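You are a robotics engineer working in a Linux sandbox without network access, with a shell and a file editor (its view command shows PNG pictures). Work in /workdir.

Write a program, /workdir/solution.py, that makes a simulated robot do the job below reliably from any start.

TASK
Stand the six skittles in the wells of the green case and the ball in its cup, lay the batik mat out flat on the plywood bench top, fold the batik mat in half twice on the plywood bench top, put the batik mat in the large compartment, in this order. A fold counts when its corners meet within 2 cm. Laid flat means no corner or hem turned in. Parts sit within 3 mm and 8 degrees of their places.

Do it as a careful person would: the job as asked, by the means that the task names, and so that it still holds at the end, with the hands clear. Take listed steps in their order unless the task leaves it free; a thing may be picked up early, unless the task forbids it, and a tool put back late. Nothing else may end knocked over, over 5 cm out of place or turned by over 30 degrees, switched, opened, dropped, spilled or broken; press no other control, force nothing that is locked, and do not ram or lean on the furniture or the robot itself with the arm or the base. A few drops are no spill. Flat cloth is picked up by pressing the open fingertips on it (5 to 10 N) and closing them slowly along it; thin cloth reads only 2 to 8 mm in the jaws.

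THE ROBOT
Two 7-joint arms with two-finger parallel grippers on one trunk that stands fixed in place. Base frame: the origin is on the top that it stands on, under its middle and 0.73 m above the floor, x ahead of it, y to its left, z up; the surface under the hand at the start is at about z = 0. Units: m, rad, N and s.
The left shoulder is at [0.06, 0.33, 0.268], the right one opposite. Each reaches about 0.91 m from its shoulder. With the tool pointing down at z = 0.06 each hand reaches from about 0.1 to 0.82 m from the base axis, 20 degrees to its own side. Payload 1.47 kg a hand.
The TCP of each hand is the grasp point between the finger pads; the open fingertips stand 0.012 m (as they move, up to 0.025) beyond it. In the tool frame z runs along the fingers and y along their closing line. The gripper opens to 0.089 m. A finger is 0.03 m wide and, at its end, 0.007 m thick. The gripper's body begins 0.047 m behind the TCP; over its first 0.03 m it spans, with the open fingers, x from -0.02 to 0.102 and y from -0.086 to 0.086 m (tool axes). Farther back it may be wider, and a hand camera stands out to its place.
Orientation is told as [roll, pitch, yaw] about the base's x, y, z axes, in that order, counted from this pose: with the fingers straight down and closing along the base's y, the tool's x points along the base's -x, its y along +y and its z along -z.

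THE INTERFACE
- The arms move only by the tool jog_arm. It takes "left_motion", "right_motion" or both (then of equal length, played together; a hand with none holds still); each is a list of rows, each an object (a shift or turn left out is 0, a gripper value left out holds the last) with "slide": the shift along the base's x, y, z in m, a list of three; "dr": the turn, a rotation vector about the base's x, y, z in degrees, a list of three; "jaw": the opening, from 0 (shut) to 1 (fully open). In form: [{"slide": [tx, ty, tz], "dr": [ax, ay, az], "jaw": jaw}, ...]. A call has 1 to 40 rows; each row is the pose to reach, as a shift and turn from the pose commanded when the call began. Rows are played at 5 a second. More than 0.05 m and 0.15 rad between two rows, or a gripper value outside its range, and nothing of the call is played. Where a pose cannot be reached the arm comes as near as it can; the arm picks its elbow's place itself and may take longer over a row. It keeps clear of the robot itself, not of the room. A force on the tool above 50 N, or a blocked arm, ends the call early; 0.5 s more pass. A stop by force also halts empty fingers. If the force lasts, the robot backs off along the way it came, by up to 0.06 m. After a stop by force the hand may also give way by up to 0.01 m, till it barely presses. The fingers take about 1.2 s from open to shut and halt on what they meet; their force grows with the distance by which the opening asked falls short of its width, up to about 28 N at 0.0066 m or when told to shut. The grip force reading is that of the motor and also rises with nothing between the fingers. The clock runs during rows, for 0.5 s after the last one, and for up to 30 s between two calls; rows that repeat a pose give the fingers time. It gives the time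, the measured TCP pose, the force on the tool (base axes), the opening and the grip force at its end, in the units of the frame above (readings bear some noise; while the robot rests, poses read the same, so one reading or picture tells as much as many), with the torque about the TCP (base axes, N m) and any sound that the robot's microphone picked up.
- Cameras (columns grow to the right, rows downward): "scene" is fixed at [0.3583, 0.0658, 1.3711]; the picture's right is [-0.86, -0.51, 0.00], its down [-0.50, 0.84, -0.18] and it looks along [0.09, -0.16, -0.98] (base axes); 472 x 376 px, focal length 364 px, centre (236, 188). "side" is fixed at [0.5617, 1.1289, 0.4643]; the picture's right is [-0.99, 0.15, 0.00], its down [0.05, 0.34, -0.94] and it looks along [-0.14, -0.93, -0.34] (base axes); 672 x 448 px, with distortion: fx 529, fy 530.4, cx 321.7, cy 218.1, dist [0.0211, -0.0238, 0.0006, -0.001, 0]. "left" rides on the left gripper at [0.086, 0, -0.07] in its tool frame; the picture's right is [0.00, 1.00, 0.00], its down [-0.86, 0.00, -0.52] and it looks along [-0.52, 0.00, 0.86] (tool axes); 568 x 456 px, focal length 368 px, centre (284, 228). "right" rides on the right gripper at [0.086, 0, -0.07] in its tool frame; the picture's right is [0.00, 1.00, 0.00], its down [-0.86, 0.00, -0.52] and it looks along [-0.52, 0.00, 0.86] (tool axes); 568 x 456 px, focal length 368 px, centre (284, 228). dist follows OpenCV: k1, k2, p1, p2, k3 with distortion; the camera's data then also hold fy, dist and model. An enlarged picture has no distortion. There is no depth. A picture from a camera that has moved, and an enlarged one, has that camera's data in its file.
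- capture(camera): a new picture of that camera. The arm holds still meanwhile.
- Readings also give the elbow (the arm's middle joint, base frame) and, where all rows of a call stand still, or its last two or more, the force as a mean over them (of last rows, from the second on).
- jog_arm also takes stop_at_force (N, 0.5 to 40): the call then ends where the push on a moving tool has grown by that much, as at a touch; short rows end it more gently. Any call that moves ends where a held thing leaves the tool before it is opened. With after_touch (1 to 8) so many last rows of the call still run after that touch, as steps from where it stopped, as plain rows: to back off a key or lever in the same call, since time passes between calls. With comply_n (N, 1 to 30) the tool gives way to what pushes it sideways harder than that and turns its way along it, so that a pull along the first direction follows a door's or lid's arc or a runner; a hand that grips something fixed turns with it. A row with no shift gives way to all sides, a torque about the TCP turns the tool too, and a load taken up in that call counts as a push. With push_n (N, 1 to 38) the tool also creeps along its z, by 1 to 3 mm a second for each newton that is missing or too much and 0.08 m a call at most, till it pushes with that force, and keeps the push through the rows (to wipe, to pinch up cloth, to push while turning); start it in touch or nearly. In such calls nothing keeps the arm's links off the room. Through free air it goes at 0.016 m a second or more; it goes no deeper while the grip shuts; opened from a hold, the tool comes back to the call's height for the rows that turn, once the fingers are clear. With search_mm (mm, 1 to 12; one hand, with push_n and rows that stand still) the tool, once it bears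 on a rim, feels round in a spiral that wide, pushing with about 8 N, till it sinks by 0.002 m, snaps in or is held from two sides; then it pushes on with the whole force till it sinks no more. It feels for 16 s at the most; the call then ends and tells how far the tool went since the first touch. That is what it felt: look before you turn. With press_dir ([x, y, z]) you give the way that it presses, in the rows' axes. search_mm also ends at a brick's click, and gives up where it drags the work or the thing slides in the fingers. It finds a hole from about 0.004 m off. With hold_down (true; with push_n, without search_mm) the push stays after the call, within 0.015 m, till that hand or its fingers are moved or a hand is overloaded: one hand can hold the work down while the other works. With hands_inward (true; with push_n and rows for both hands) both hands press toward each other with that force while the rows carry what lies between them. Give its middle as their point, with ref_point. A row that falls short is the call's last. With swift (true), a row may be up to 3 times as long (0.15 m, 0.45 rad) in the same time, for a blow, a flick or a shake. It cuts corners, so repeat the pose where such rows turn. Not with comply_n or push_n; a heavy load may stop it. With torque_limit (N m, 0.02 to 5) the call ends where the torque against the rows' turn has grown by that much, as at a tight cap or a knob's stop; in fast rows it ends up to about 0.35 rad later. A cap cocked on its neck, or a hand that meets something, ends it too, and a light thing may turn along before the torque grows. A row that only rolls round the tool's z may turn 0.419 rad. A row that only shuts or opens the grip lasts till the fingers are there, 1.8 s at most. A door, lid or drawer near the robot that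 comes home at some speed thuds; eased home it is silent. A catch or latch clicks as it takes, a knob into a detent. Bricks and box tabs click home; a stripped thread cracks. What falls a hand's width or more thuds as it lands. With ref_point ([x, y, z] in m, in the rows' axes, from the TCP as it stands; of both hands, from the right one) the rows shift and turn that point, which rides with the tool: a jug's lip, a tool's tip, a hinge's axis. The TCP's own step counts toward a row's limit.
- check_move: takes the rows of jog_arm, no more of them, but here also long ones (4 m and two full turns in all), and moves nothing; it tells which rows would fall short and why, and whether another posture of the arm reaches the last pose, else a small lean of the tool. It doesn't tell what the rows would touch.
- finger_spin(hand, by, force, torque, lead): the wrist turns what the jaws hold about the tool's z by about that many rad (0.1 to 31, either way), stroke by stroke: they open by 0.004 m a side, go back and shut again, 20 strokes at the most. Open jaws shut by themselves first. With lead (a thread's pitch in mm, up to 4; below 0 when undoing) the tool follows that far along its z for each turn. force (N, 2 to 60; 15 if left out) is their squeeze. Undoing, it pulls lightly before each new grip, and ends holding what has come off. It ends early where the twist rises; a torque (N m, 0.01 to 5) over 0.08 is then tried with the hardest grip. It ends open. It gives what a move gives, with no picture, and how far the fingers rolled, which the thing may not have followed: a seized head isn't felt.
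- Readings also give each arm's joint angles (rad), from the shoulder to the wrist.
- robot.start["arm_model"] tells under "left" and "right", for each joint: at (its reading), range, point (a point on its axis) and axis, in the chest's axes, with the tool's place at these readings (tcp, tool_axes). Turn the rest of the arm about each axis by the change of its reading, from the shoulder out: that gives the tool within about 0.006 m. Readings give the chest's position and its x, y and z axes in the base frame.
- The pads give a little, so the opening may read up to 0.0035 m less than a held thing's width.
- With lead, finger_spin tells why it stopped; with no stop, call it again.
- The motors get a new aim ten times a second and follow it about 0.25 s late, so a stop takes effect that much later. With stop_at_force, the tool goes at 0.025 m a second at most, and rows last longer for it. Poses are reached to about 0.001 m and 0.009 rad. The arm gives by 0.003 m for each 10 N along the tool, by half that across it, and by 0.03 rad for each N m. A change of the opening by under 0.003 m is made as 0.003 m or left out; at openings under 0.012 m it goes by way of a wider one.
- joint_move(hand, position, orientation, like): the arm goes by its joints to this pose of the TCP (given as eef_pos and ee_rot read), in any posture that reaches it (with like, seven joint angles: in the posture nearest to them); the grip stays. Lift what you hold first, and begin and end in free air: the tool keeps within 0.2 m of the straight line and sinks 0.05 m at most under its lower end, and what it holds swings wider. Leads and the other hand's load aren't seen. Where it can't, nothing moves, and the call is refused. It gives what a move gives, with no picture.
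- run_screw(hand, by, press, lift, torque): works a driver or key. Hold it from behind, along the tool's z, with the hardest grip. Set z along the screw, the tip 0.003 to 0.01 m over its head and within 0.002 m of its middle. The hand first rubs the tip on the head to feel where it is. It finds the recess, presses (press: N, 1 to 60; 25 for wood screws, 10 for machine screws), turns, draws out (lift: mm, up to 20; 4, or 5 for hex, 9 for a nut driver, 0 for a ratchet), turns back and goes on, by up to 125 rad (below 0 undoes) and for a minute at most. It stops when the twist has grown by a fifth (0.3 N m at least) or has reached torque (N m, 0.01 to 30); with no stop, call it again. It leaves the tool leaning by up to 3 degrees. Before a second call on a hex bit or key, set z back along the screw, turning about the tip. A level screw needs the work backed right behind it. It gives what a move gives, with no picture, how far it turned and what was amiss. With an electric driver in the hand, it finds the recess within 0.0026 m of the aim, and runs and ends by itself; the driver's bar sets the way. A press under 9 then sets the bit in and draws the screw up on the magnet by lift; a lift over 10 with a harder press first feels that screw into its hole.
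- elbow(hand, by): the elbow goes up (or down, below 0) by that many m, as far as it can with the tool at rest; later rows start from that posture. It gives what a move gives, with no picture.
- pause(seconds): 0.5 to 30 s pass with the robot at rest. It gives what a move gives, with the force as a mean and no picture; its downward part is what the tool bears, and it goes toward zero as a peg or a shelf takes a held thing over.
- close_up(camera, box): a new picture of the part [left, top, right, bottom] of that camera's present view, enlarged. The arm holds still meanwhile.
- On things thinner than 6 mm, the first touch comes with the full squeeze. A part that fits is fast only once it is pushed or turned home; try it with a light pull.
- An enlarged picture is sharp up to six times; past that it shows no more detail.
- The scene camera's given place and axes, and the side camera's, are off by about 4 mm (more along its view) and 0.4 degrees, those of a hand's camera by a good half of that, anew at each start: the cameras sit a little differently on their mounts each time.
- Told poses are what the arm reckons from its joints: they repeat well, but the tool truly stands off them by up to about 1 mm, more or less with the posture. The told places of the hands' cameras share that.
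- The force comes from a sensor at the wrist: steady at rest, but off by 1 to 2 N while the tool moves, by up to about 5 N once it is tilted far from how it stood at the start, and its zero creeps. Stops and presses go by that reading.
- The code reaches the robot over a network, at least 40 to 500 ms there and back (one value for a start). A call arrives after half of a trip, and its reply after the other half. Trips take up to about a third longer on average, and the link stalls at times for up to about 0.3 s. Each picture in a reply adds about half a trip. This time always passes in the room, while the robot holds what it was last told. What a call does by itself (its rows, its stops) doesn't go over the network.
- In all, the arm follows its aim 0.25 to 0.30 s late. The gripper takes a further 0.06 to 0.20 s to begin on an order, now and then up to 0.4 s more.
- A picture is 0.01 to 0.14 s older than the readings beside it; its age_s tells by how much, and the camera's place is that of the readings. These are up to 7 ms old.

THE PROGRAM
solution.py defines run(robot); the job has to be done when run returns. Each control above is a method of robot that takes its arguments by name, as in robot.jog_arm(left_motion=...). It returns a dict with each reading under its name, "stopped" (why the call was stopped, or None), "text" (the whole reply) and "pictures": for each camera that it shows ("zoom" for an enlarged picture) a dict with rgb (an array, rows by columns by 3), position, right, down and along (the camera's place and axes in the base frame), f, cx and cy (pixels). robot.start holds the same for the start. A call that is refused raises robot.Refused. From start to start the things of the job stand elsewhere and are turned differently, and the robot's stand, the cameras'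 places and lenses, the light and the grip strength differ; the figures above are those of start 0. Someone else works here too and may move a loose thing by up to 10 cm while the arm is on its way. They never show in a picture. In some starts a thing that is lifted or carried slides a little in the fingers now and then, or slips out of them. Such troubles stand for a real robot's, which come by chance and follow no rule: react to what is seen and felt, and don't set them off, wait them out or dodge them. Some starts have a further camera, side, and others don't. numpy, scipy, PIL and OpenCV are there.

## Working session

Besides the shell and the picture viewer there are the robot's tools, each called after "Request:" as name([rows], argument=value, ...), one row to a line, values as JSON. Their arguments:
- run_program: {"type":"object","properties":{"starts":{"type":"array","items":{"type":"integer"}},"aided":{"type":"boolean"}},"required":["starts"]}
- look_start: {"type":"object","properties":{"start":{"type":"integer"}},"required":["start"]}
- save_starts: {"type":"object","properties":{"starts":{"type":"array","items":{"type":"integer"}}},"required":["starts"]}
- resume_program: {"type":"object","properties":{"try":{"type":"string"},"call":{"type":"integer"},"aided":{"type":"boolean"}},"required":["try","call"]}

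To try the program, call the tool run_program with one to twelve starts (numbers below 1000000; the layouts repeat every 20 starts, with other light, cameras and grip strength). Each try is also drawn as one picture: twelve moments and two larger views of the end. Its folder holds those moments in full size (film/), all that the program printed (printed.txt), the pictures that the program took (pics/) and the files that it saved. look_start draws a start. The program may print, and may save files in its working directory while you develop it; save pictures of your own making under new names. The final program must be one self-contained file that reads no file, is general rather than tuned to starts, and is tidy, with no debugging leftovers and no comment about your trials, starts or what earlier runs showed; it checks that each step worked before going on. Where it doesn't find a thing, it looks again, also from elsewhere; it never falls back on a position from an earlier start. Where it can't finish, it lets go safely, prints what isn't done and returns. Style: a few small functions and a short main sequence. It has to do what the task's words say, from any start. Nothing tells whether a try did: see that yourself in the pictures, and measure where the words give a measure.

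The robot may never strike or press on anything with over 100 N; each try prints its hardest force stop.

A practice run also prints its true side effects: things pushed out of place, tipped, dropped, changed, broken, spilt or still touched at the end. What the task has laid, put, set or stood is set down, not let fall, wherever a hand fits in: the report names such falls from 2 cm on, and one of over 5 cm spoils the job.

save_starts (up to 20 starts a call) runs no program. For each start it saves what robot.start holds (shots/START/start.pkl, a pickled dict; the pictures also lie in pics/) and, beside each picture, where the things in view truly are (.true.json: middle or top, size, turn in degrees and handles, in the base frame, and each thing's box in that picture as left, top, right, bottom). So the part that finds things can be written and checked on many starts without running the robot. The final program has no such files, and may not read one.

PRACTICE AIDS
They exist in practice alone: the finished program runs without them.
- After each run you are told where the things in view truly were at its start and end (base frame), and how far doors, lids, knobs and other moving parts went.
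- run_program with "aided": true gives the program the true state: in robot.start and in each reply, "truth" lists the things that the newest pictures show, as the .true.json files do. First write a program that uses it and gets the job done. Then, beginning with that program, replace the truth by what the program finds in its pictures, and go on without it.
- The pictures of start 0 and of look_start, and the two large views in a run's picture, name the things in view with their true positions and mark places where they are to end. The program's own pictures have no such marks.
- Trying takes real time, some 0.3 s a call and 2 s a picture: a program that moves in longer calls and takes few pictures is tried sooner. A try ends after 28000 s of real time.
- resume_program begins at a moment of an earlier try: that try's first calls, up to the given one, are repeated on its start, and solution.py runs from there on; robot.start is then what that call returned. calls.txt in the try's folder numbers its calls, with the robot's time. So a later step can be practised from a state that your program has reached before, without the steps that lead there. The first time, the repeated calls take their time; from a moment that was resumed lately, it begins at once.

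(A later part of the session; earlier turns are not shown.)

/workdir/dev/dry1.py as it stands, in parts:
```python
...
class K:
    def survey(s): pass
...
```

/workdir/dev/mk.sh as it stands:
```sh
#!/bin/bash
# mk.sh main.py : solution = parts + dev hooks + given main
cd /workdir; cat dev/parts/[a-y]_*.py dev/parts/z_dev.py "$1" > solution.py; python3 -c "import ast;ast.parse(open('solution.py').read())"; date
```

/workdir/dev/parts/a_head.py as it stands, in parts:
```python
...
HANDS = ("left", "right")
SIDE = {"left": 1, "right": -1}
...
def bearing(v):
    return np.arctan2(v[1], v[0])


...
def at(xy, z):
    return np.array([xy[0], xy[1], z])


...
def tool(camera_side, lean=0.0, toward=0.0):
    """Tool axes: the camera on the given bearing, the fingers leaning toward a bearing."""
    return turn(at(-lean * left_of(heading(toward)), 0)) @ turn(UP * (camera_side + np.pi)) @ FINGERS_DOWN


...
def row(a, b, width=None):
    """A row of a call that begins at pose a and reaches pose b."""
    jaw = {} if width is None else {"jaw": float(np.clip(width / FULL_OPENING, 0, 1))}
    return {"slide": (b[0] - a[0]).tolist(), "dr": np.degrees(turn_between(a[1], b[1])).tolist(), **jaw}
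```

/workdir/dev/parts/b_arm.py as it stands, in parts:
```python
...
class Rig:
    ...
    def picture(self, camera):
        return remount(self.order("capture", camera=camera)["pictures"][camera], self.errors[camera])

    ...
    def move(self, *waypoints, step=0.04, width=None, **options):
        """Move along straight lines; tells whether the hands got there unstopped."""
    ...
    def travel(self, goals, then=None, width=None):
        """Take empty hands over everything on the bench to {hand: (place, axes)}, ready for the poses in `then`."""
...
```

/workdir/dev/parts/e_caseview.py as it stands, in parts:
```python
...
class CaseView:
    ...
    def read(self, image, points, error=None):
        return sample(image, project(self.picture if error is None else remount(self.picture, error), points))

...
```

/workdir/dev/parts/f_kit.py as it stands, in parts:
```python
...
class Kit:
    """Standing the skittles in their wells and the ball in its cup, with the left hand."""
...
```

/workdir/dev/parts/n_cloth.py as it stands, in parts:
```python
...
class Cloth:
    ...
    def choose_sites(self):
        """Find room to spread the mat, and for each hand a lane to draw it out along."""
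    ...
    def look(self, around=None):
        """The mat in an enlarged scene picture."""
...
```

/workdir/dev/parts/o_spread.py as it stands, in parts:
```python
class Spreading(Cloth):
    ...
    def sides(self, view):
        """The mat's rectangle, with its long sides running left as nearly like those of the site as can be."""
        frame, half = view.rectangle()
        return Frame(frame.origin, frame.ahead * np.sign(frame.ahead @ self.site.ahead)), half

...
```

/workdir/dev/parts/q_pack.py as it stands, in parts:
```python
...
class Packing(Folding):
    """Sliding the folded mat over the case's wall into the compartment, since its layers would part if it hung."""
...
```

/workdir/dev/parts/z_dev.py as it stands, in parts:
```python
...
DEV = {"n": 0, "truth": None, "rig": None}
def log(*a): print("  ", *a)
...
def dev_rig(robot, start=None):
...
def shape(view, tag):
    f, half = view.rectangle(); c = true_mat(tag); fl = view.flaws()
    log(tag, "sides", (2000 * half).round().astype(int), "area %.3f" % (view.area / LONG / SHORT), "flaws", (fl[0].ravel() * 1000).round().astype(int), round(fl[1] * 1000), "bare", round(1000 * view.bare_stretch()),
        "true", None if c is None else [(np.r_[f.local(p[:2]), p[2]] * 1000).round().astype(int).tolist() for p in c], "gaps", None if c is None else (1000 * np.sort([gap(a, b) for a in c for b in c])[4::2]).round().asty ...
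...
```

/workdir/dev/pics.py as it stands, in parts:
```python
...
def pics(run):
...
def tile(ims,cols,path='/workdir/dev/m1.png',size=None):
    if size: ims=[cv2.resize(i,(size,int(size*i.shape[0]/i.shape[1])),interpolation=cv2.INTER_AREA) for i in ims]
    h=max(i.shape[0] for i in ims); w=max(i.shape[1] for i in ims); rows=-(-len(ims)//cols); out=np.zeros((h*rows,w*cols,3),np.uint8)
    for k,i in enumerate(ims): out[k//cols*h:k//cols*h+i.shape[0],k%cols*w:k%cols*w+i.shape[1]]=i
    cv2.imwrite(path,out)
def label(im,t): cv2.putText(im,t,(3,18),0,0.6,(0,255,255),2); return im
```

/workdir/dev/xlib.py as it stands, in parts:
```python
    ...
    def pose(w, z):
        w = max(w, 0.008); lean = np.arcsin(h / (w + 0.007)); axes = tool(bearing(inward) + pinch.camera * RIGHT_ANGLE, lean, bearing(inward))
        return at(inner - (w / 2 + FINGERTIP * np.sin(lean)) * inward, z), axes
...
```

```bash
cd /workdir/dev; cat pics.py devlib.py ed.py last.sh lg.sh mont.py dry.py dry1.py; ls ../runs | tail -30; cat ../shots/0/pics/000_scene.true.json | head -c 5000
```

```text
"""pics(run): list of (call index, file, following log lines)"""
from devlib import *
def pics(run):
    L=open(run+'/log.txt').read().split('\n'); files=sorted(f for f in glob.glob(run+'/pics/*.png') if '/000_' not in f)
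    idx=[i for i,l in enumerate(L) if l.startswith('#') and ' pic ' in l]
    out=[]
    for i,f in zip(idx,files[len(files)-len(idx):]):
        j=i+1
        while j<len(L) and not L[j].startswith('#'): j+=1
        out.append((f,L[i:j]))
    return out
def tile(ims,cols,path='/workdir/dev/m1.png',size=None):
    if size: ims=[cv2.resize(i,(size,int(size*i.shape[0]/i.shape[1])),interpolation=cv2.INTER_AREA) for i in ims]
    h=max(i.shape[0] for i in ims); w=max(i.shape[1] for i in ims); rows=-(-len(ims)//cols); out=np.zeros((h*rows,w*cols,3),np.uint8)
    for k,i in enumerate(ims): out[k//cols*h:k//cols*h+i.shape[0],k%cols*w:k%cols*w+i.shape[1]]=i
    cv2.imwrite(path,out)
def label(im,t): cv2.putText(im,t,(3,18),0,0.6,(0,255,255),2); return im
import json, glob, os, pickle, sys
for _f in sorted(glob.glob('/workdir/dev/parts/[a-y]_*.py')): exec(compile(open(_f).read(),_f,'exec'))
np.set_printoptions(precision=4,suppress=True,linewidth=170)
from mont import mont
def cam(f):
    if f.endswith('.png'): f=f[:-4]
    c=json.load(open(f+'.json')); c['rgb']=np.ascontiguousarray(cv2.imread(f+'.png')[:,:,::-1])
    for k in ('position','right','down','along'): c[k]=np.array(c[k])
    return c
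def drawmat(pic,v,corners=None):
    im=cv2.remap(pic['rgb'],v.pixels,None,cv2.INTER_LINEAR)[:,:,::-1].copy()
    px=lambda p:tuple(int(round(t)) for t in (p-v.origin)/v.cell)
    if v.outline is not None:
        cv2.polylines(im,[np.array([px(p) for p in v.outline])],True,(0,255,0),1)
    im=im[::-1].copy(); H=im.shape[0]; fl=lambda p:(px(p)[0],H-1-px(p)[1])
    for c in (v.corners if corners is None else corners):
        cv2.circle(im,fl(c.tip),4,(0,0,255),1); cv2.line(im,fl(c.tip),fl(c.tip-0.02*c.inward),(0,0,255),1)
        cv2.putText(im,'%.2f %d'%(c.score,c.alone),fl(c.tip-0.03*c.inward),0,0.45,(0,0,255),1)
    return im
def log(*a): print("  ",*a)
class FakeRig:
    def __init__(s,start): s.arms={h:Arm(start,h) for h in HANDS}; s.scene=start['pictures']['scene']
def start(n): return pickle.load(open(f'/workdir/shots/{n}/start.pkl','rb'))
def sub(path,*pairs):
    path='/workdir/dev/'+path; s=open(path).read()
    for a,b in pairs:
        assert a in s,(path,a[:60]); s=s.replace(a,b)
    open(path,'w').write(s)
def cut(path,start,end,new):
    path='/workdir/dev/'+path; s=open(path).read(); i=s.index(start); j=s.index(end,i+1) if end else len(s); open(path,'w').write(s[:i]+new+s[j:])
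#!/bin/bash
# last.sh [cols] [scale] : print the newest run and tile its pictures
cd /workdir; R=$(ls -d runs/* | tail -1); echo $R; sed -e 's/ {}//; s/\b0\.\([0-9]\)/.\1/g; s/, /,/g; s/; the commanded.*//' $R/log.txt | cut -c1-${W:-220}
python3 dev/mont.py dev/m1.png ${1:-3} ${2:-1} $(ls $R/pics/*.png | grep -v /000_ | tail -${N:-12}); date
#!/bin/bash
# lg.sh run : condensed log
grep -v "^   site" $1/log.txt | grep -E "^   [ a-zM][a-zA]|stopped|leant|Trouble|flat" | sed -e 's/ {}//; s/\[\[/[/; s/\]\]/]/; s/\b0\.\([0-9]\)/.\1/g; s/, /,/g; s/np.float64//g' | cut -c1-${W:-230}
import cv2, numpy as np, sys
def mont(files,out,cols,scale=1.0,labels=None):
    ims=[]
    for i,f in enumerate(files):
        im=cv2.imread(f) if isinstance(f,str) else f
        if im is None: continue
        im=cv2.resize(im,None,fx=scale,fy=scale,interpolation=cv2.INTER_AREA if scale<1 else cv2.INTER_CUBIC)
        if labels: cv2.putText(im,str(labels[i]),(4,16),0,0.55,(0,255,255),2)
        ims.append(im)
    h=max(i.shape[0] for i in ims); w=max(i.shape[1] for i in ims)
    rows=(len(ims)+cols-1)//cols
    M=np.zeros((rows*h,cols*w,3),np.uint8)
    for k,im in enumerate(ims):
        M[(k//cols)*h:(k//cols)*h+im.shape[0],(k%cols)*w:(k%cols)*w+im.shape[1]]=im
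    cv2.imwrite(out,M)
if __name__=='__main__':
    out=sys.argv[1]; cols=int(sys.argv[2]); sc=float(sys.argv[3]); fs=sys.argv[4:]
    mont(fs,out,cols,sc,[f.split('/')[-1][:-4] if 'shots' not in f else f.split('/')[1] for f in fs])
"""kinematic dry run: python3 dry.py"""
from devlib import *
class Refused(Exception): pass
class FakeRobot:
    Refused=Refused
    def __init__(s,n):
        s.start=start(n); s.arms={h:Arm(s.start,h) for h in HANDS}; s.q={h:np.array(s.start[h+'_joint angles']) for h in HANDS}; s.o={h:0.0888 for h in HANDS}; s.t=0; s.calls=0; s.worst=9; s.limit=None; s.swings=0
    def reply(s,stopped=None):
        r={'stopped':stopped,'text':''}; s.calls+=1
        for h in HANDS:
            p,R,_,_=s.arms[h].forward(s.q[h]); r[h+'_eef_pos']=p; r[h+'_ee_rot']=Rotation.from_matrix(R@FINGERS_DOWN).as_euler('xyz'); r[h+'_joint angles']=s.q[h]; r[h+'_opening']=s.o[h]; r[h+'_ft_force']=[0,0,0]
        return r
    def jog_arm(s,left_motion=None,right_motion=None,**k):
        ms={h:m for h,m in zip(HANDS,(left_motion,right_motion)) if m}; p0={h:s.arms[h].forward(s.q[h])[:2] for h in ms}; n=len(next(iter(ms.values()))); assert n<=40
        s.t+=0.7
        for i in range(n):
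            for h,m in ms.items():
                row=m[i]; pose=(p0[h][0]+row.get('slide',np.zeros(3)),turn(np.radians(row.get('dr',np.zeros(3))))@p0[h][1])
                q=s.arms[h].solve(s.q[h],pose); assert q is not None,'unreachable row'; s.q[h]=q; s.worst=min(s.worst,s.arms[h].clearance(q))
                if 'jaw' in row: s.o[h]=max(0.0025,row['jaw']*0.0888)
            s.t+=0.2
            if 'stop_at_force' in k and len(ms)==2 and gap(*[s.arms[h].forward(s.q[h])[0] for h in HANDS])>s.limit: return s.reply('force')
        return s.reply()
    def joint_move(s,hand,position,orientation,like):
        s.t+=1+abs(np.array(like)-s.q[hand]).max(); s.q[hand]=np.array(like); s.swings+=1; return s.reply()
    def elbow(s,hand,by): s.q[hand]=s.arms[hand].tucked(s.q[hand]); s.t+=1.5; s.tucks=getattr(s,'tucks',0)+1; return s.reply()
    def capture(s,camera): return {'pictures':{camera:s.start['pictures']['scene']}}
    def close_up(s,camera,box): return {'pictures':{'zoom':s.start['pictures']['scene']}}
from dry import *
import devlib, traceback, time
class V:
    def __init__(s,f,half):
        s.f=f; s.half=np.array(half); c=s.half*[(1,1),(-1,1),(-1,-1),(1,-1)]; s.outline=np.array([f(*p) for a,b in zip(c,np.roll(c,1,0)) for p in np.linspace(a,b,50)])
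    def rectangle(s): return s.f, s.half
    def hemmed(s,p,i): return np.full(len(p),rng.uniform())
devlib.show=devlib.true_mat=devlib.shape=lambda *a:None; S=[]; devlib.log=lambda *a:S.append(a) if a[0]=='site' else None
Cloth.look_from=lambda s,h,spot,f:spot
rng=np.random.default_rng(int(sys.argv[1])); holds=Cloth.holds; Cloth.holds=lambda s,h,t=0:holds(s,h)
class K:
    def survey(s): pass
    def unmoved(s): return True
def truth(n,name): return [t for t in json.load(open(f'/workdir/shots/{n}/pics/000_scene.true.json'))['things'] if name in t['name']][0]
for n in range(int(sys.argv[1])%2,20,2):
    t0=time.time(); r=FakeRobot(n); rig=Rig(r); stage='park'; S.clear()
    try:
        rig.park('right','left'); t=truth(n,'case'); k=K(); k.case=Frame(t['centre'][:2],heading(np.radians(t['yaw']))); m=Packing(rig,k); m.choose_sites(); f=m.site
        c=spot_mat(rig.scene); a=rng.uniform(0,6.28); sp=Spot(c+0.09*heading(a),-heading(a))
        h=[h for h in HANDS if m.reaches(h,sp)] or ['left']; h=h[0]; stage='take1'
        if not m.reaches(h,sp): sp=Spot(c,heading(a))
        m.take({h:m.easier(h,Pinch(sp,1))})
        for k in range(2):
            stage=f'trail{k}'+h; m.trail(h); L=m.lanes[h]; h=OTHER[h]; stage=f'tail{k}'+h
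            m.take({h:Pinch(Spot(L(rng.uniform(-.05,.05),SIDE[h]*0.18),heading(bearing(-SIDE[h]*L.left)+rng.uniform(-.8,.8))),SIDE[h])})
            if k==0: m.let_go(OTHER[h]); rig.park(OTHER[h])
        stage='stretch'; r.limit=0.46; s=m.stretch(); stage='lay diag'; m.put_down(0.45)
        h=HANDS[n//2%2]; stage='peak'+h; m.let_go(h); m.take({h:Pinch(Spot(f(0.1,SIDE[h]*0.09),-f.ahead),SIDE[h],facing=(-1,-SIDE[h]))})
        stage='stretch2'; r.limit=0.38; m.stretch(); stage='lay'; m.lay(0.38,0.275,1,0.125); m.let_go(*HANDS); rig.park(*HANDS)
        for k in range(3):
            stage='edge'; r.limit=0.32; way=m.take_edge(V(f,(0.145,0.205))); stage+=f'{way}stretch'; m.stretch(); stage+='lay'; m.lay(0.32,0.275,way,way*0.125); m.let_go(*HANDS); rig.park(*HANDS)
        stage='smooth'; m.smooth(V(f,(0.145,0.205))); rig.park(*HANDS)
        stage='fold1'; m.fold_lengthwise(V(f,(0.145,0.205))); rig.park(*HANDS)
        stage='fold2'; m.fold_across(V(Frame(f(0.02,0),f.ahead),(0.073,0.205))); rig.park(*HANDS)
        t=truth(n,'case'); case=Frame(t['centre'][:2],heading(np.radians(t['yaw'])))
        stage='pack'; m.crease=lambda v:End(f(0.02,0.0),f.left,0.073); m.put_away(None); rig.park(*HANDS); stage='ok'
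    except Exception as e: stage+=' '+repr(e)[:80]+traceback.format_exc().split('\n')[-4][:80]*(not isinstance(e,Trouble))
    print(n,stage,'worst %.3f'%r.worst,'swings',r.swings,'site',S[0][1],round(S[0][2]),'%.3f'%S[0][4],'lanes %.3f %.3f'%(S[1][4],S[2][4]),'%.0fs'%(time.time()-t0))
027_start20
027_start21
027_start22
027_start23
027_start24
027_start25
027_start26
027_start27
027_start28
027_start29
027_start30
027_start31
028_start30
029_start30
030_start30
031_start30
032_start23
033_start30
034_start32
034_start33
034_start34
034_start35
034_start36
034_start37
034_start38
034_start39
034_start40
034_start41
034_start43
034_start45
{"time_s": 0.0, "things": [{"name": "green game case", "centre": [0.752, 0.179, 0.012], "size": [0.27, 0.3, 0.024], "yaw": 23.0, "tilt": 0, "foot_top_z": [0.0, 0.024], "box": [86, 182, 173, 273]}, {"name": "red ball", "centre": [0.829, 0.266, 0.02], "size": [0.032, 0.032, 0.032], "yaw": 23.0, "tilt": 0, "foot_top_z": [0.004, 0.036], "box": [95, 232, 104, 240]}, {"name": "wooden skittle", "centre": [0.667, 0.149, 0.041], "size": [0.024, 0.024, 0.074], "yaw": 23.0, "tilt": 0, "foot_top_z": [0.004, 0.078], "box": [148, 228, 158, 235]}, {"name": "wooden skittle", "centre": [0.727, 0.18, 0.041], "size": [0.024, 0.024, 0.074], "yaw": 23.0, "tilt": 0, "foot_top_z": [0.004, 0.078], "box": [129, 226, 140, 233]}, {"name": "wooden skittle", "centre": [0.792, 0.201, 0.041], "size": [0.024, 0.024, 0.074], "yaw": 23.0, "tilt": 0, "foot_top_z": [0.004, 0.078], "box": [110, 222, 122, 230]}, {"name": "wooden skittle", "centre": [0.636, 0.234, 0.041], "size": [0.024, 0.024, 0.074], "yaw": 23.0, "tilt": 0, "foot_top_z": [0.004, 0.078], "box": [142, 252, 152, 259]}, {"name": "wooden skittle", "centre": [0.701, 0.255, 0.041], "size": [0.024, 0.024, 0.074],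 "yaw": 23.0, "tilt": 0, "foot_top_z": [0.004, 0.078], "box": [123, 248, 134, 255]}, {"name": "wooden skittle", "centre": [0.762, 0.286, 0.041], "size": [0.024, 0.024, 0.074], "yaw": 23.0, "tilt": 0, "foot_top_z": [0.004, 0.078], "box": [104, 247, 116, 254]}, {"name": "batik mat", "centre": [0.32, 0.183, 0.023], "corners": [[0.207, 0.194, 0.005], [0.249, 0.099, 0.005], [0.426, 0.185, 0.001], [0.359, 0.287, 0.019]], "top_z": 0.079, "own_corners": [[0.356, 0.086, 0.001], [0.202, 0.17, 0.005], [0.237, 0.152, 0.013], [0.426, 0.185, 0.001]], "lies_open": 0.24, "box": [198, 260, 260, 313]}, {"name": "plywood bench top", "top": [0.546, -0.058, 0.0], "size": [1.18, 0.86], "yaw": -180.0}, {"name": "large compartment", "top": [0.733, 0.224, 0.004], "size": [0.26, 0.194], "yaw": 23.0}]}
```

```bash
cd /workdir/dev; cat > t6.py <<'E'
from pics import *
ims=[]
for n in (36,37,40,41,43,45,39,35,33):
    run=f'/workdir/runs/034_start{n}'
    P=pics(run)
    for k,(f,l) in enumerate(P):
        if any('MAT held' in x for x in l):
            ims+= [label(cv2.imread(P[k-1][0]),f'{n} held zoom'),label(cv2.imread(f),f'{n} held')]
            for f2,l2 in P[k+1:]:
                if "'left'" in l2[0]:
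                    ims.append(label(cv2.imread(f2),f'{n} after')); break
            break
tile(ims[:18],6,size=330)
E
python3 t6.py; grep -h "step2\|step1" ../runs/034_start{36,37,40,41,43,45,39,35,33}/log.txt | grep -v MAT | cut -c1-230
```

```text
   step1 sides [145 413] area 0.509 flaws [0 1 6 6] 5 bare 371 true [[71, 201, 1], [62, -200, 12], [69, -210, 3], [66, 209, 1]] gaps [  9  15 401 409 411 419]
   step2 sides [144 206] area 0.252 flaws [ 2  0  3 10] 7 bare 337 true [[72, 84, 2], [63, 97, 1], [61, 100, 15], [68, 94, 1]] gaps [ 5 11 14 15 16 23]
   step1 sides [144 416] area 0.507 flaws [1 3 9 6] 7 bare 374 true [[66, 208, 2], [67, -202, 2], [64, -213, 4], [65, 204, 1]] gaps [  4  11 406 410 417 421]
   step2 sides [147 207] area 0.258 flaws [3 7 1 5] 5 bare 290 true [[70, 91, 2], [71, 97, 12], [67, 102, 14], [69, 89, 1]] gaps [ 3  7 12 14 16 18]
   step1 sides [144 414] area 0.504 flaws [0 2 8 7] 7 bare 370 true [[67, 208, 3], [65, -197, 3], [66, -209, 3], [67, 209, 1]] gaps [  2  13 405 405 417 418]
   step2 sides [146 206] area 0.256 flaws [1 5 3 7] 5 bare 293 true [[69, 94, 3], [68, 99, 11], [71, 104, 15], [70, 96, 1]] gaps [ 3  7  9 11 16 16]
   step1 sides [143 415] area 0.503 flaws [ 2  2 10  6] 7 bare 371 true [[68, 211, 2], [71, -200, 2], [64, -208, 9], [67, 203, 1]] gaps [  7  13 404 411 412 419]
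   step2 sides [144 202] area 0.247 flaws [5 1 2 4] 5 bare 313 true [[72, 102, 2], [32, 96, 5], [66, 98, 17], [70, 95, 1]] gaps [ 7 17 17 36 38 40]
   step1 sides [142 414] area 0.498 flaws [1 4 9 9] 8 bare 368 true [[58, -208, 2], [64, 198, 10], [62, 213, 1], [55, -206, 1]] gaps [  4  17 405 406 419 420]
   step2 sides [146 204] area 0.253 flaws [4 9 3 5] 7 bare 353 true [[67, 107, 13], [67, 86, 9], [64, 99, 1], [-7, 40, 9]] gaps [ 14  16  21  87  93 100]
   step1 sides [146 412] area 0.509 flaws [3 1 6 7] 7 bare 371 true [[67, 210, 1], [64, -206, 1], [69, -210, 12], [68, 199, 7]] gaps [ 13  13 405 409 416 421]
   step2 sides [147 201] area 0.247 flaws [3 7 4 3] 10 bare 327 true [[68, 94, 1], [71, 12, 11], [74, 100, 1], [69, 84, 6]] gaps [ 9 11 17 73 83 89]
   step1 sides [144 413] area 0.503 flaws [1 1 7 5] 5 bare 374 true [[71, 206, 1], [70, -203, 2], [67, -205, 2], [66, 211, 1]] gaps [  4   7 409 411 414 416]
   step2 sides [144 200] area 0.248 flaws [3 2 2 4] 10 bare 313 true [[73, 95, 1], [67, 108, 17], [57, 97, 9], [67, 101, 1]] gaps [ 9 13 17 17 18 21]
   step1 sides [144 413] area 0.503 flaws [2 1 7 9] 9 bare 367 true [[71, -198, 8], [62, 204, 9], [65, 211, 1], [65, -204, 2]] gaps [ 10  11 402 408 408 414]
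   step2 sides [145 203] area 0.249 flaws [5 1 3 7] 5 bare 335 true [[72, 98, 21], [65, 96, 8], [68, 104, 1], [67, 96, 24]] gaps [ 7 11 15 16 21 24]
   step1 sides [143 412] area 0.498 flaws [1 5 4 8] 6 bare 347 true [[67, 203, 13], [69, -202, 7], [67, -205, 6], [63, 201, 2]] gaps [  3  12 404 406 406 408]
   step2 sides [144 204] area 0.249 flaws [2 1 3 4] 4 bare 303 true [[68, 94, 2], [70, 104, 6], [70, 100, 9], [66, 97, 1]] gaps [ 3  5  9  9 10 10]
```

View /workdir/dev/m1.png

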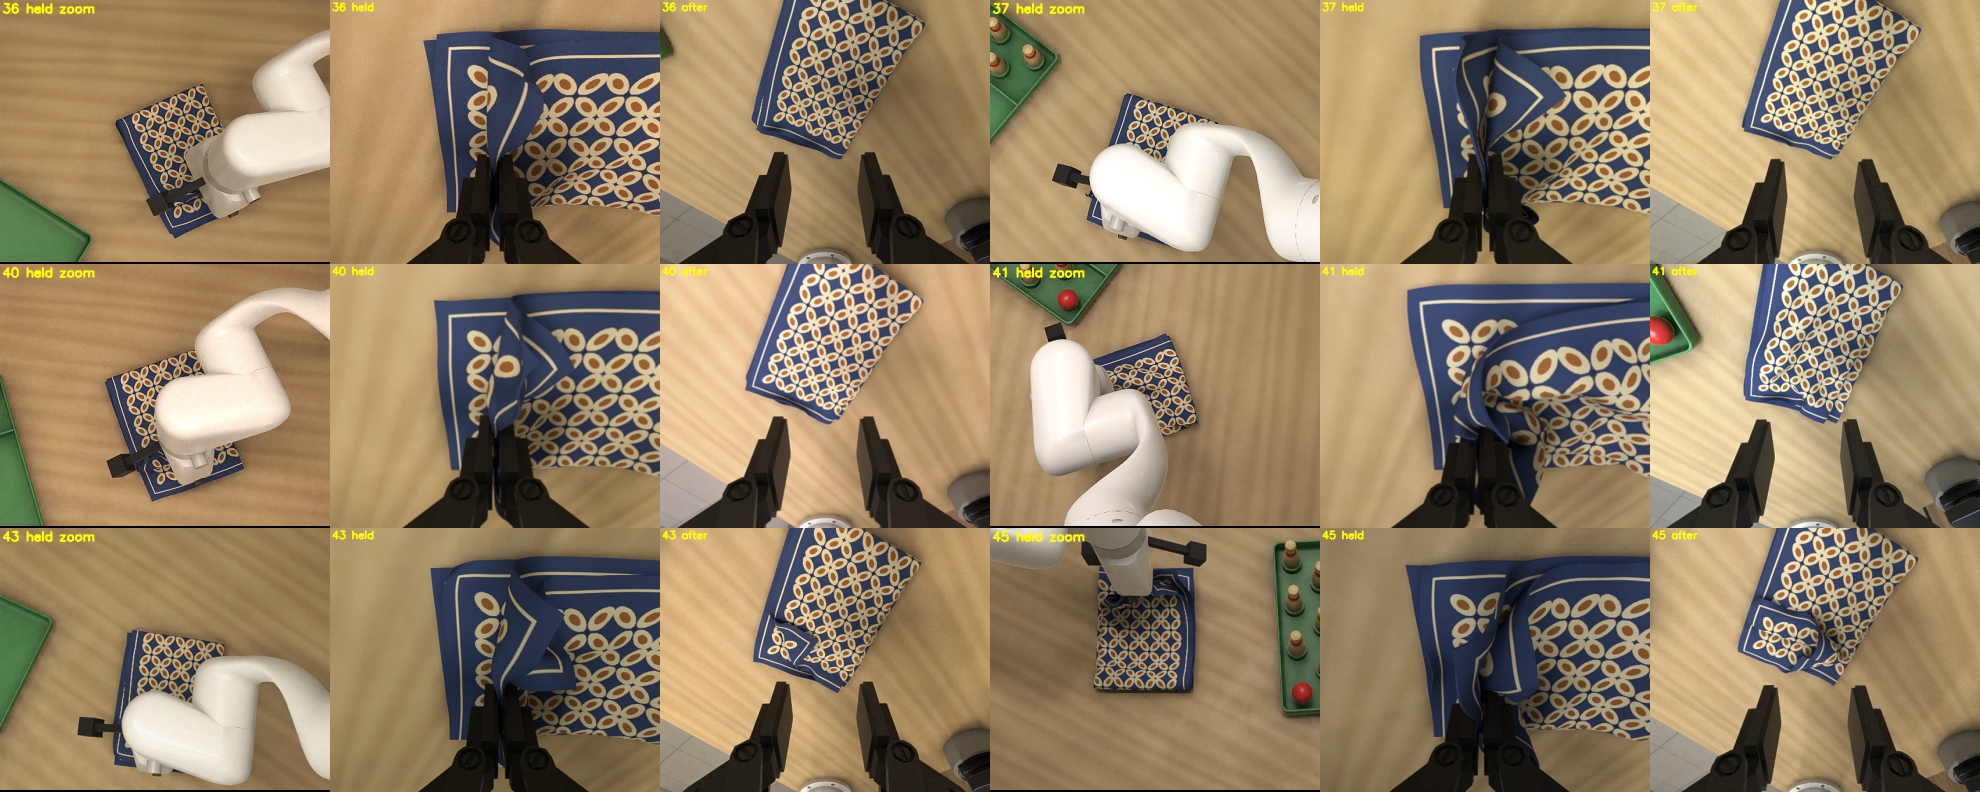

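```bash
cd /workdir/dev; cat > main_x14.py <<'E'
exec(open("/workdir/dev/xlib.py").read())
def work(robot):
    rig = dev_rig(robot); kit = Kit(rig); kit.survey(); mat = Packing(rig, kit); mat.choose_sites(); view = mat.look(); shape(view, "before")
    frame, (short, long) = mat.sides(view)
    def pair(sep, z, lean=0.0):
        return {h: (at(frame(s * sep / 2, 0), z), tool(bearing(s * frame.ahead), lean, bearing(-s * frame.ahead))) for h, s in SIDE.items()}
    rig.travel(pair(0.24, 0.17), {h: [pair(0.1, z)[h] for z in (0.1, 0.03, 0.25)] for h in HANDS}, 0.04)
    rig.picture("side"); rig.picture("left"); rig.picture("right")
    best = None
    for lean in (0, 8, 16, 24):
        for sep in (0.09, 0.11, 0.13, 0.15, 0.18):
            goal = pair(sep, 0.06, np.radians(lean))
            r = robot.check_move(**{h + "_motion": [row(rig.pose(h), goal[h])] for h in HANDS}); DEV["n"] += 1
            log(lean, sep, r["text"][:400].replace("\n", " | "))
    rig.move(pair(0.2, 0.1)); rig.picture("side")
    for sep in (0.16, 0.14, 0.12, 0.11, 0.1):
        if not rig.move(pair(sep, 0.1), step=0.01): break
    rig.picture("side"); rig.picture("scene")
E
./mk.sh dev/main_x14.py
```

```text
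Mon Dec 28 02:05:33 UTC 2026
```

Request:
resume_program(try="027_start30", call=235, aided=true)

```text
start 30: the program ran to its end; ended at 430 s after 12 calls; force stops 0; side effects: none; picture: runs/035_start30/film.png
truly, at the start (base frame, m): green game case middle [0.667, 0.127, 0.012], turned 172.0 degrees; red ball middle [0.556, 0.092, 0.02], turned 172.0 degrees; wooden skittle middle [0.755, 0.11, 0.041], turned 172.0 degrees; wooden skittle middle [0.687, 0.114, 0.041], turned 172.0 degrees; wooden skittle middle [0.621, 0.128, 0.041], turned 172.0 degrees; wooden skittle middle [0.738, 0.021, 0.041], turned 172.0 degrees; wooden skittle middle [0.672, 0.036, 0.041], turned 172.0 degrees; wooden skittle middle [0.604, 0.04, 0.041], turned 172.0 degrees; batik mat middle [0.438, 0.165, 0.021], its own corners [[0.494, 0.091, 0.001], [0.332, 0.145, 0.001], [0.384, 0.111, 0.019], [0.538, 0.197, 0.001]], 22% lying open; plywood bench top top [0.546, -0.058, 0.0], turned -180.0 degrees; large compartment top [0.66, 0.079, 0.004], turned 172.0 degrees
truly, at the end (base frame, m): green game case middle [0.667, 0.127, 0.012], turned 172.0 degrees; red ball middle [0.577, 0.258, 0.024], turned -177.0 degrees; wooden skittle middle [0.787, 0.234, 0.041], turned 172.0 degrees; wooden skittle middle [0.748, 0.197, 0.041], turned 172.0 degrees; wooden skittle middle [0.678, 0.206, 0.041], turned 172.0 degrees; wooden skittle middle [0.609, 0.216, 0.041], turned 172.0 degrees; wooden skittle middle [0.649, 0.253, 0.041], turned 172.0 degrees; wooden skittle middle [0.718, 0.243, 0.041], turned 172.0 degrees; batik mat middle [0.412, -0.089, 0.002], its own corners [[0.555, -0.249, 0.001], [0.377, 0.127, 0.001], [0.386, 0.126, 0.001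], [0.553, -0.251, 0.006]], 51% lying open; plywood bench top top [0.546, -0.058, 0.0], turned -180.0 degrees; large compartment top [0.66, 0.079, 0.004], turned 172.0 degrees; teal t-shirt middle [0.895, -0.201, 0.032], its own corners (two of the hem, then the upper outer ends) [[0.891, -0.122, 0.001], [0.899, -0.194, 0.001], [0.797, -0.25, 0.001], [0.972, -0.146, 0.001]], the middle of its top edge [0.873, -0.285, 0.005], 20% lying open
KeyError('side')
```

```bash
cd /workdir; N=6 W=330 dev/last.sh 3 0.9 | tail -45
```

```text
runs/035_start30
#1 pic {'camera': 'scene'}
#2 pic {'camera': 'scene','box': [68,166,220,287]}
   skittle [-.105 -.122] .8
   skittle [-.071 -.081] .94
   skittle [-.037 -.123] .96
   skittle [-.002 -.081] .99
   skittle [ .033 -.123] .97
   skittle [ .067 -.081] 1.0
   survey [.67  .119] 172.11370627911944 .86020994 [[-.105,-.1222],[-.0713,-.0809],[-.0367,-.1227],[-.0019,-.0808],[.0333,-.1227],[.0674,-.0808]] [ .105 -.118]
   CASE [.667,.127,.012] 172.0
#3 pic {'camera': 'scene'}
   site [ .39 -.11] 25.0 margin .005182598584524897
   site [ .38 -.01] 5.0 margin .05155603960156441
   site [ .36 -.07] 5.0 margin .045913272457981366
#4 pic {'camera': 'scene'}
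#5 pic {'camera': 'scene','box': [138,161,328,312]}
    area .0582 whole True [([.389,.117],-107,np.float32(1.0),True),([.558,-.249],161,np.float32(.97),True),([.266,.057],-19,np.float32(.05),True),([.434,-.309],68,np.float32(.01),True)]
   MAT  [[.555,-.249,.001],[.377,.127,.001],[.386,.126,.001],[.553,-.251,.006]] open .51 top .014
   MAT before [[.555,-.249,.001],[.377,.127,.001],[.386,.126,.001],[.553,-.251,.006]] open .51 top .014
   before sides [142 406] area .489 flaws [ 1  2 11  5] 8 bare 361 true [[60,-199,1],[58,217,1],[65,212,1],[57,-200,6]] gaps [  6   9 411 412 416 417]
#6 t423.8 joint L [ .526 -.043  .19 ] r[   0    0 -155] F[.2,-.1,-.6] o39.6 c0.23 s0.0
#7 t428.4 joint R [ .308 -.145  .19 ] r[ 0  0 25] F[.3,.5,.5] o40.3 c0.05 s0.9
#8 t429.5 jog_a L [ .525 -.044  .17 ] r[   0    0 -155] F[.2,-.1,-.2] o39.6 c0.23 s0.0 R [ .308 -.146  .17 ] r[ 0  0 25] F[.0,.4,.1] o40.3 c0.03 s1.0
#9 pic {'camera': 'side'}
Traceback (most recent call last):
  File "solution.py",line 1640,in main
    try: note = work(robot)
                ~~~~^^^^^^^
  File "solution.py",line 1678,in work
    rig.picture("side"); rig.picture("left"); rig.picture("right")
    ~~~~~~~~~~~^^^^^^^^
  File "solution.py",line 245,in picture
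    return remount(self.order("capture",camera=camera)["pictures"][camera],self.errors[camera])
                                                                             ~~~~~~~~~~~^^^^^^^^
KeyError: 'side'
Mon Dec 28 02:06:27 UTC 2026
```

View /workdir/dev/m1.png

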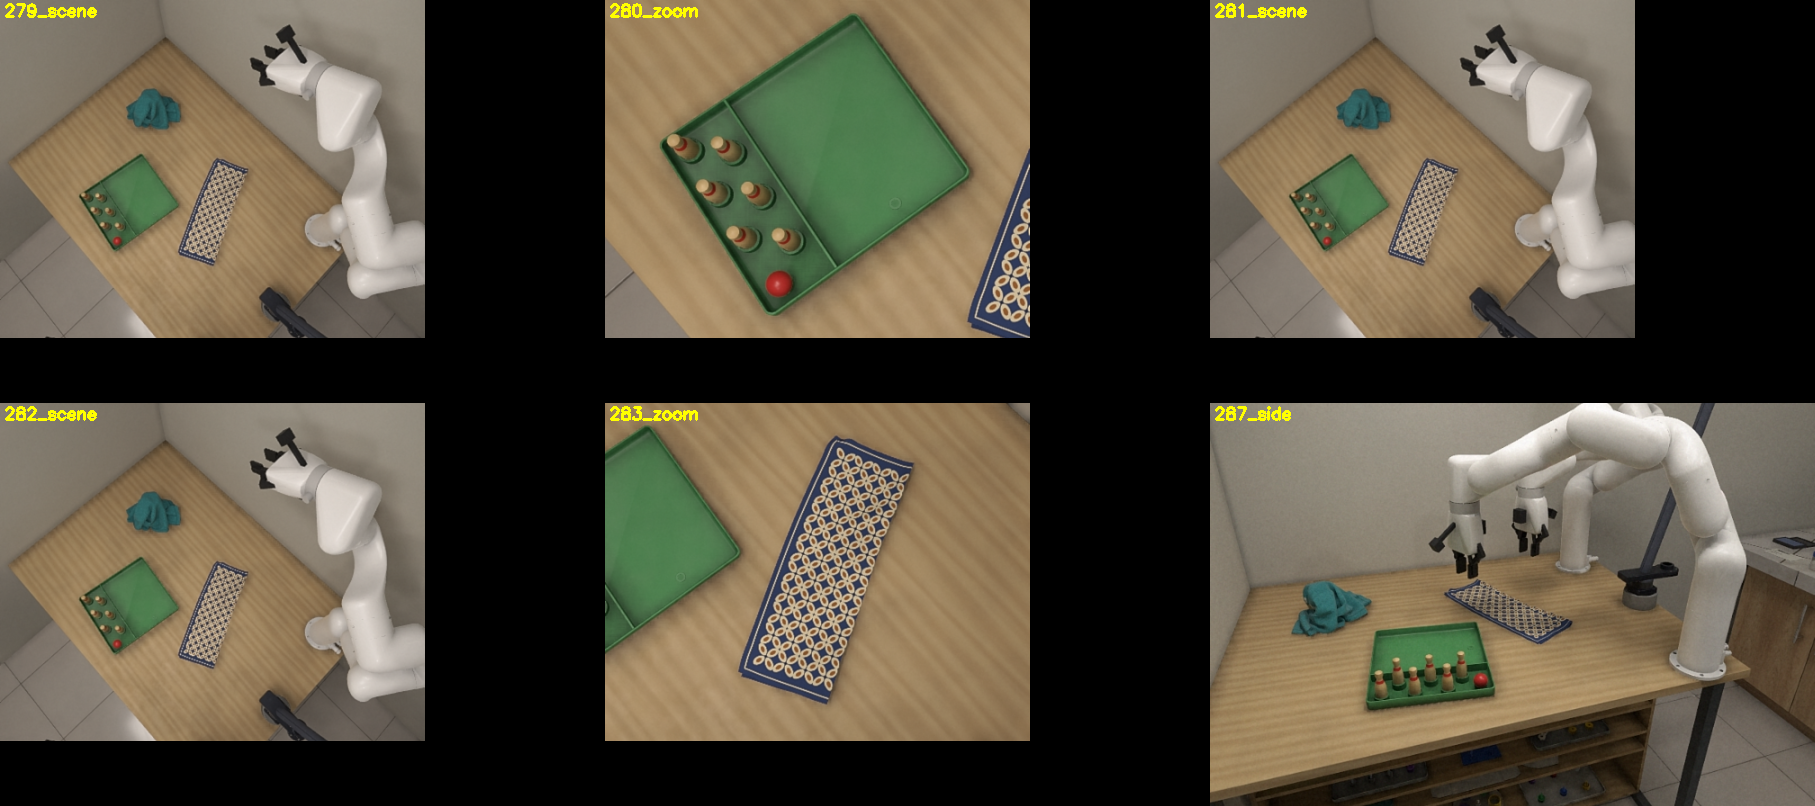

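```bash
cd /workdir/dev; sed -i 's/rig.picture("side"); rig.picture("left"); rig.picture("right")/rig.errors["side"] = np.zeros(3); rig.picture("left"); rig.picture("right")/' main_x14.py; ./mk.sh dev/main_x14.py
```

```text
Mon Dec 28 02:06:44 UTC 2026
```

Request:
resume_program(try="027_start30", call=235, aided=true)

```text
start 30: the program ran to its end; ended at 446 s after 44 calls; force stops 0; side effects: none; picture: runs/036_start30/film.png
truly, at the start (base frame, m): green game case middle [0.667, 0.127, 0.012], turned 172.0 degrees; red ball middle [0.556, 0.092, 0.02], turned 172.0 degrees; wooden skittle middle [0.755, 0.11, 0.041], turned 172.0 degrees; wooden skittle middle [0.687, 0.114, 0.041], turned 172.0 degrees; wooden skittle middle [0.621, 0.128, 0.041], turned 172.0 degrees; wooden skittle middle [0.738, 0.021, 0.041], turned 172.0 degrees; wooden skittle middle [0.672, 0.036, 0.041], turned 172.0 degrees; wooden skittle middle [0.604, 0.04, 0.041], turned 172.0 degrees; batik mat middle [0.438, 0.165, 0.021], its own corners [[0.494, 0.091, 0.001], [0.332, 0.145, 0.001], [0.384, 0.111, 0.019], [0.538, 0.197, 0.001]], 22% lying open; plywood bench top top [0.546, -0.058, 0.0], turned -180.0 degrees; large compartment top [0.66, 0.079, 0.004], turned 172.0 degrees
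truly, at the end (base frame, m): green game case middle [0.667, 0.127, 0.012], turned 172.0 degrees; red ball middle [0.577, 0.258, 0.024], turned -177.0 degrees; wooden skittle middle [0.787, 0.234, 0.041], turned 172.0 degrees; wooden skittle middle [0.748, 0.197, 0.041], turned 172.0 degrees; wooden skittle middle [0.678, 0.206, 0.041], turned 172.0 degrees; wooden skittle middle [0.609, 0.216, 0.041], turned 172.0 degrees; wooden skittle middle [0.649, 0.253, 0.041], turned 172.0 degrees; wooden skittle middle [0.718, 0.243, 0.041], turned 172.0 degrees; batik mat middle [0.412, -0.089, 0.002], its own corners [[0.555, -0.249, 0.001], [0.377, 0.127, 0.001], [0.386, 0.126, 0.001], [0.553, -0.251, 0.006]], 51% lying open; plywood bench top top [0.546, -0.058, 0.0], turned -180.0 degrees; large compartment top [0.66, 0.079, 0.004], turned 172.0 degrees
None
```

```bash
cd /workdir; N=5 W=330 dev/last.sh 3 0.9 | tail -36
```

```text
#7 t428.4 joint R [ .308 -.145  .19 ] r[ 0  0 25] F[.3,.5,.5] o40.3 c0.05 s0.9
#8 t429.5 jog_a L [ .525 -.044  .17 ] r[   0    0 -155] F[.3,-.1,-.3] o39.6 c0.23 s0.0 R [ .308 -.145  .17 ] r[ 0  0 25] F[.0,.3,.2] o40.3 c0.03 s1.0
#9 pic {'camera': 'left'}
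#10 pic {'camera': 'right'}
   0 .09 every row is in reach
   0 .11 every row is in reach
   0 .13 every row is in reach
   0 .15 every row is in reach
   0 .18 every row is in reach
   8 .09 every row is in reach
   8 .11 every row is in reach
   8 .13 every row is in reach
   8 .15 every row is in reach
   8 .18 every row is in reach
   16 .09 every row is in reach
   16 .11 every row is in reach
   16 .13 every row is in reach
   16 .15 every row is in reach
   16 .18 every row is in reach
   24 .09 every row is in reach
   24 .11 every row is in reach
   24 .13 every row is in reach
   24 .15 every row is in reach
   24 .18 every row is in reach
#31 t436.2 jog_a L [ .516 -.048  .135] r[   0    0 -155] F[.0,.1,-.1] o39.6 c0.23 s0.0 R [ .316 -.14   .135] r[ 0  0 25] F[.0,.3,.1] o40.3 c0.02 s1.0
#32 t437.6 elbow R [ .317 -.14   .136] r[ 0  0 25] F[.1,.4,.1] o40.3 c0.10 s0.5
#33 t438.8 jog_a L [ .507 -.051  .099] r[   0    0 -155] F[-.1,.3,-1.1] o39.6 c0.23 s0.0 R [ .326 -.136  .099] r[ 0  0 25] F[.1,.5,.1] o40.3 c0.11 s0.5
#34 pic {'camera': 'side'}
#35 t440.6 jog_a L [ .49  -.061  .1  ] r[   0    0 -155] F[.2,-.3,-.2] o39.6 c0.23 s0.0 R [ .344 -.128  .101] r[ 0  0 25] F[.1,.2,.4] o40.3 c0.10 s0.5
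#36 t441.8 jog_a L [ .48  -.065  .101] r[   0    0 -155] F[.5,.0,.0] o39.6 c0.22 s0.0 R [ .353 -.123  .1  ] r[ 0  0 25] F[-.2,.6,.5] o40.3 c0.09 s0.5
#37 t443.0 jog_a L [ .471 -.069  .1  ] r[   0    0 -155] F[.1,.0,-.2] o39.6 c0.22 s0.0 R [ .362 -.12   .1  ] r[ 0  0 25] F[-.1,.7,.3] o40.3 c0.08 s0.5
#38 t443.9 jog_a L [ .466 -.07   .1  ] r[   0    0 -155] F[.1,.1,-.3] o39.6 c0.22 s0.0 R [ .368 -.118  .1  ] r[ 0  0 25] F[-.3,.2,.2] o40.3 c0.08 s0.5
#39 t445.1 jog_a L [ .466 -.07   .099] r[   0    0 -155] F[5.8,2.6,-1.0] o39.6 c0.22 s0.0 R [ .369 -.116  .099] r[ 0 -1 25] F[-6.3,-2.2,.7] o40.3 c0.08 s0.5
#40 pic {'camera': 'side'}
#41 pic {'camera': 'scene'}
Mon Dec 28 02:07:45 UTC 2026
```

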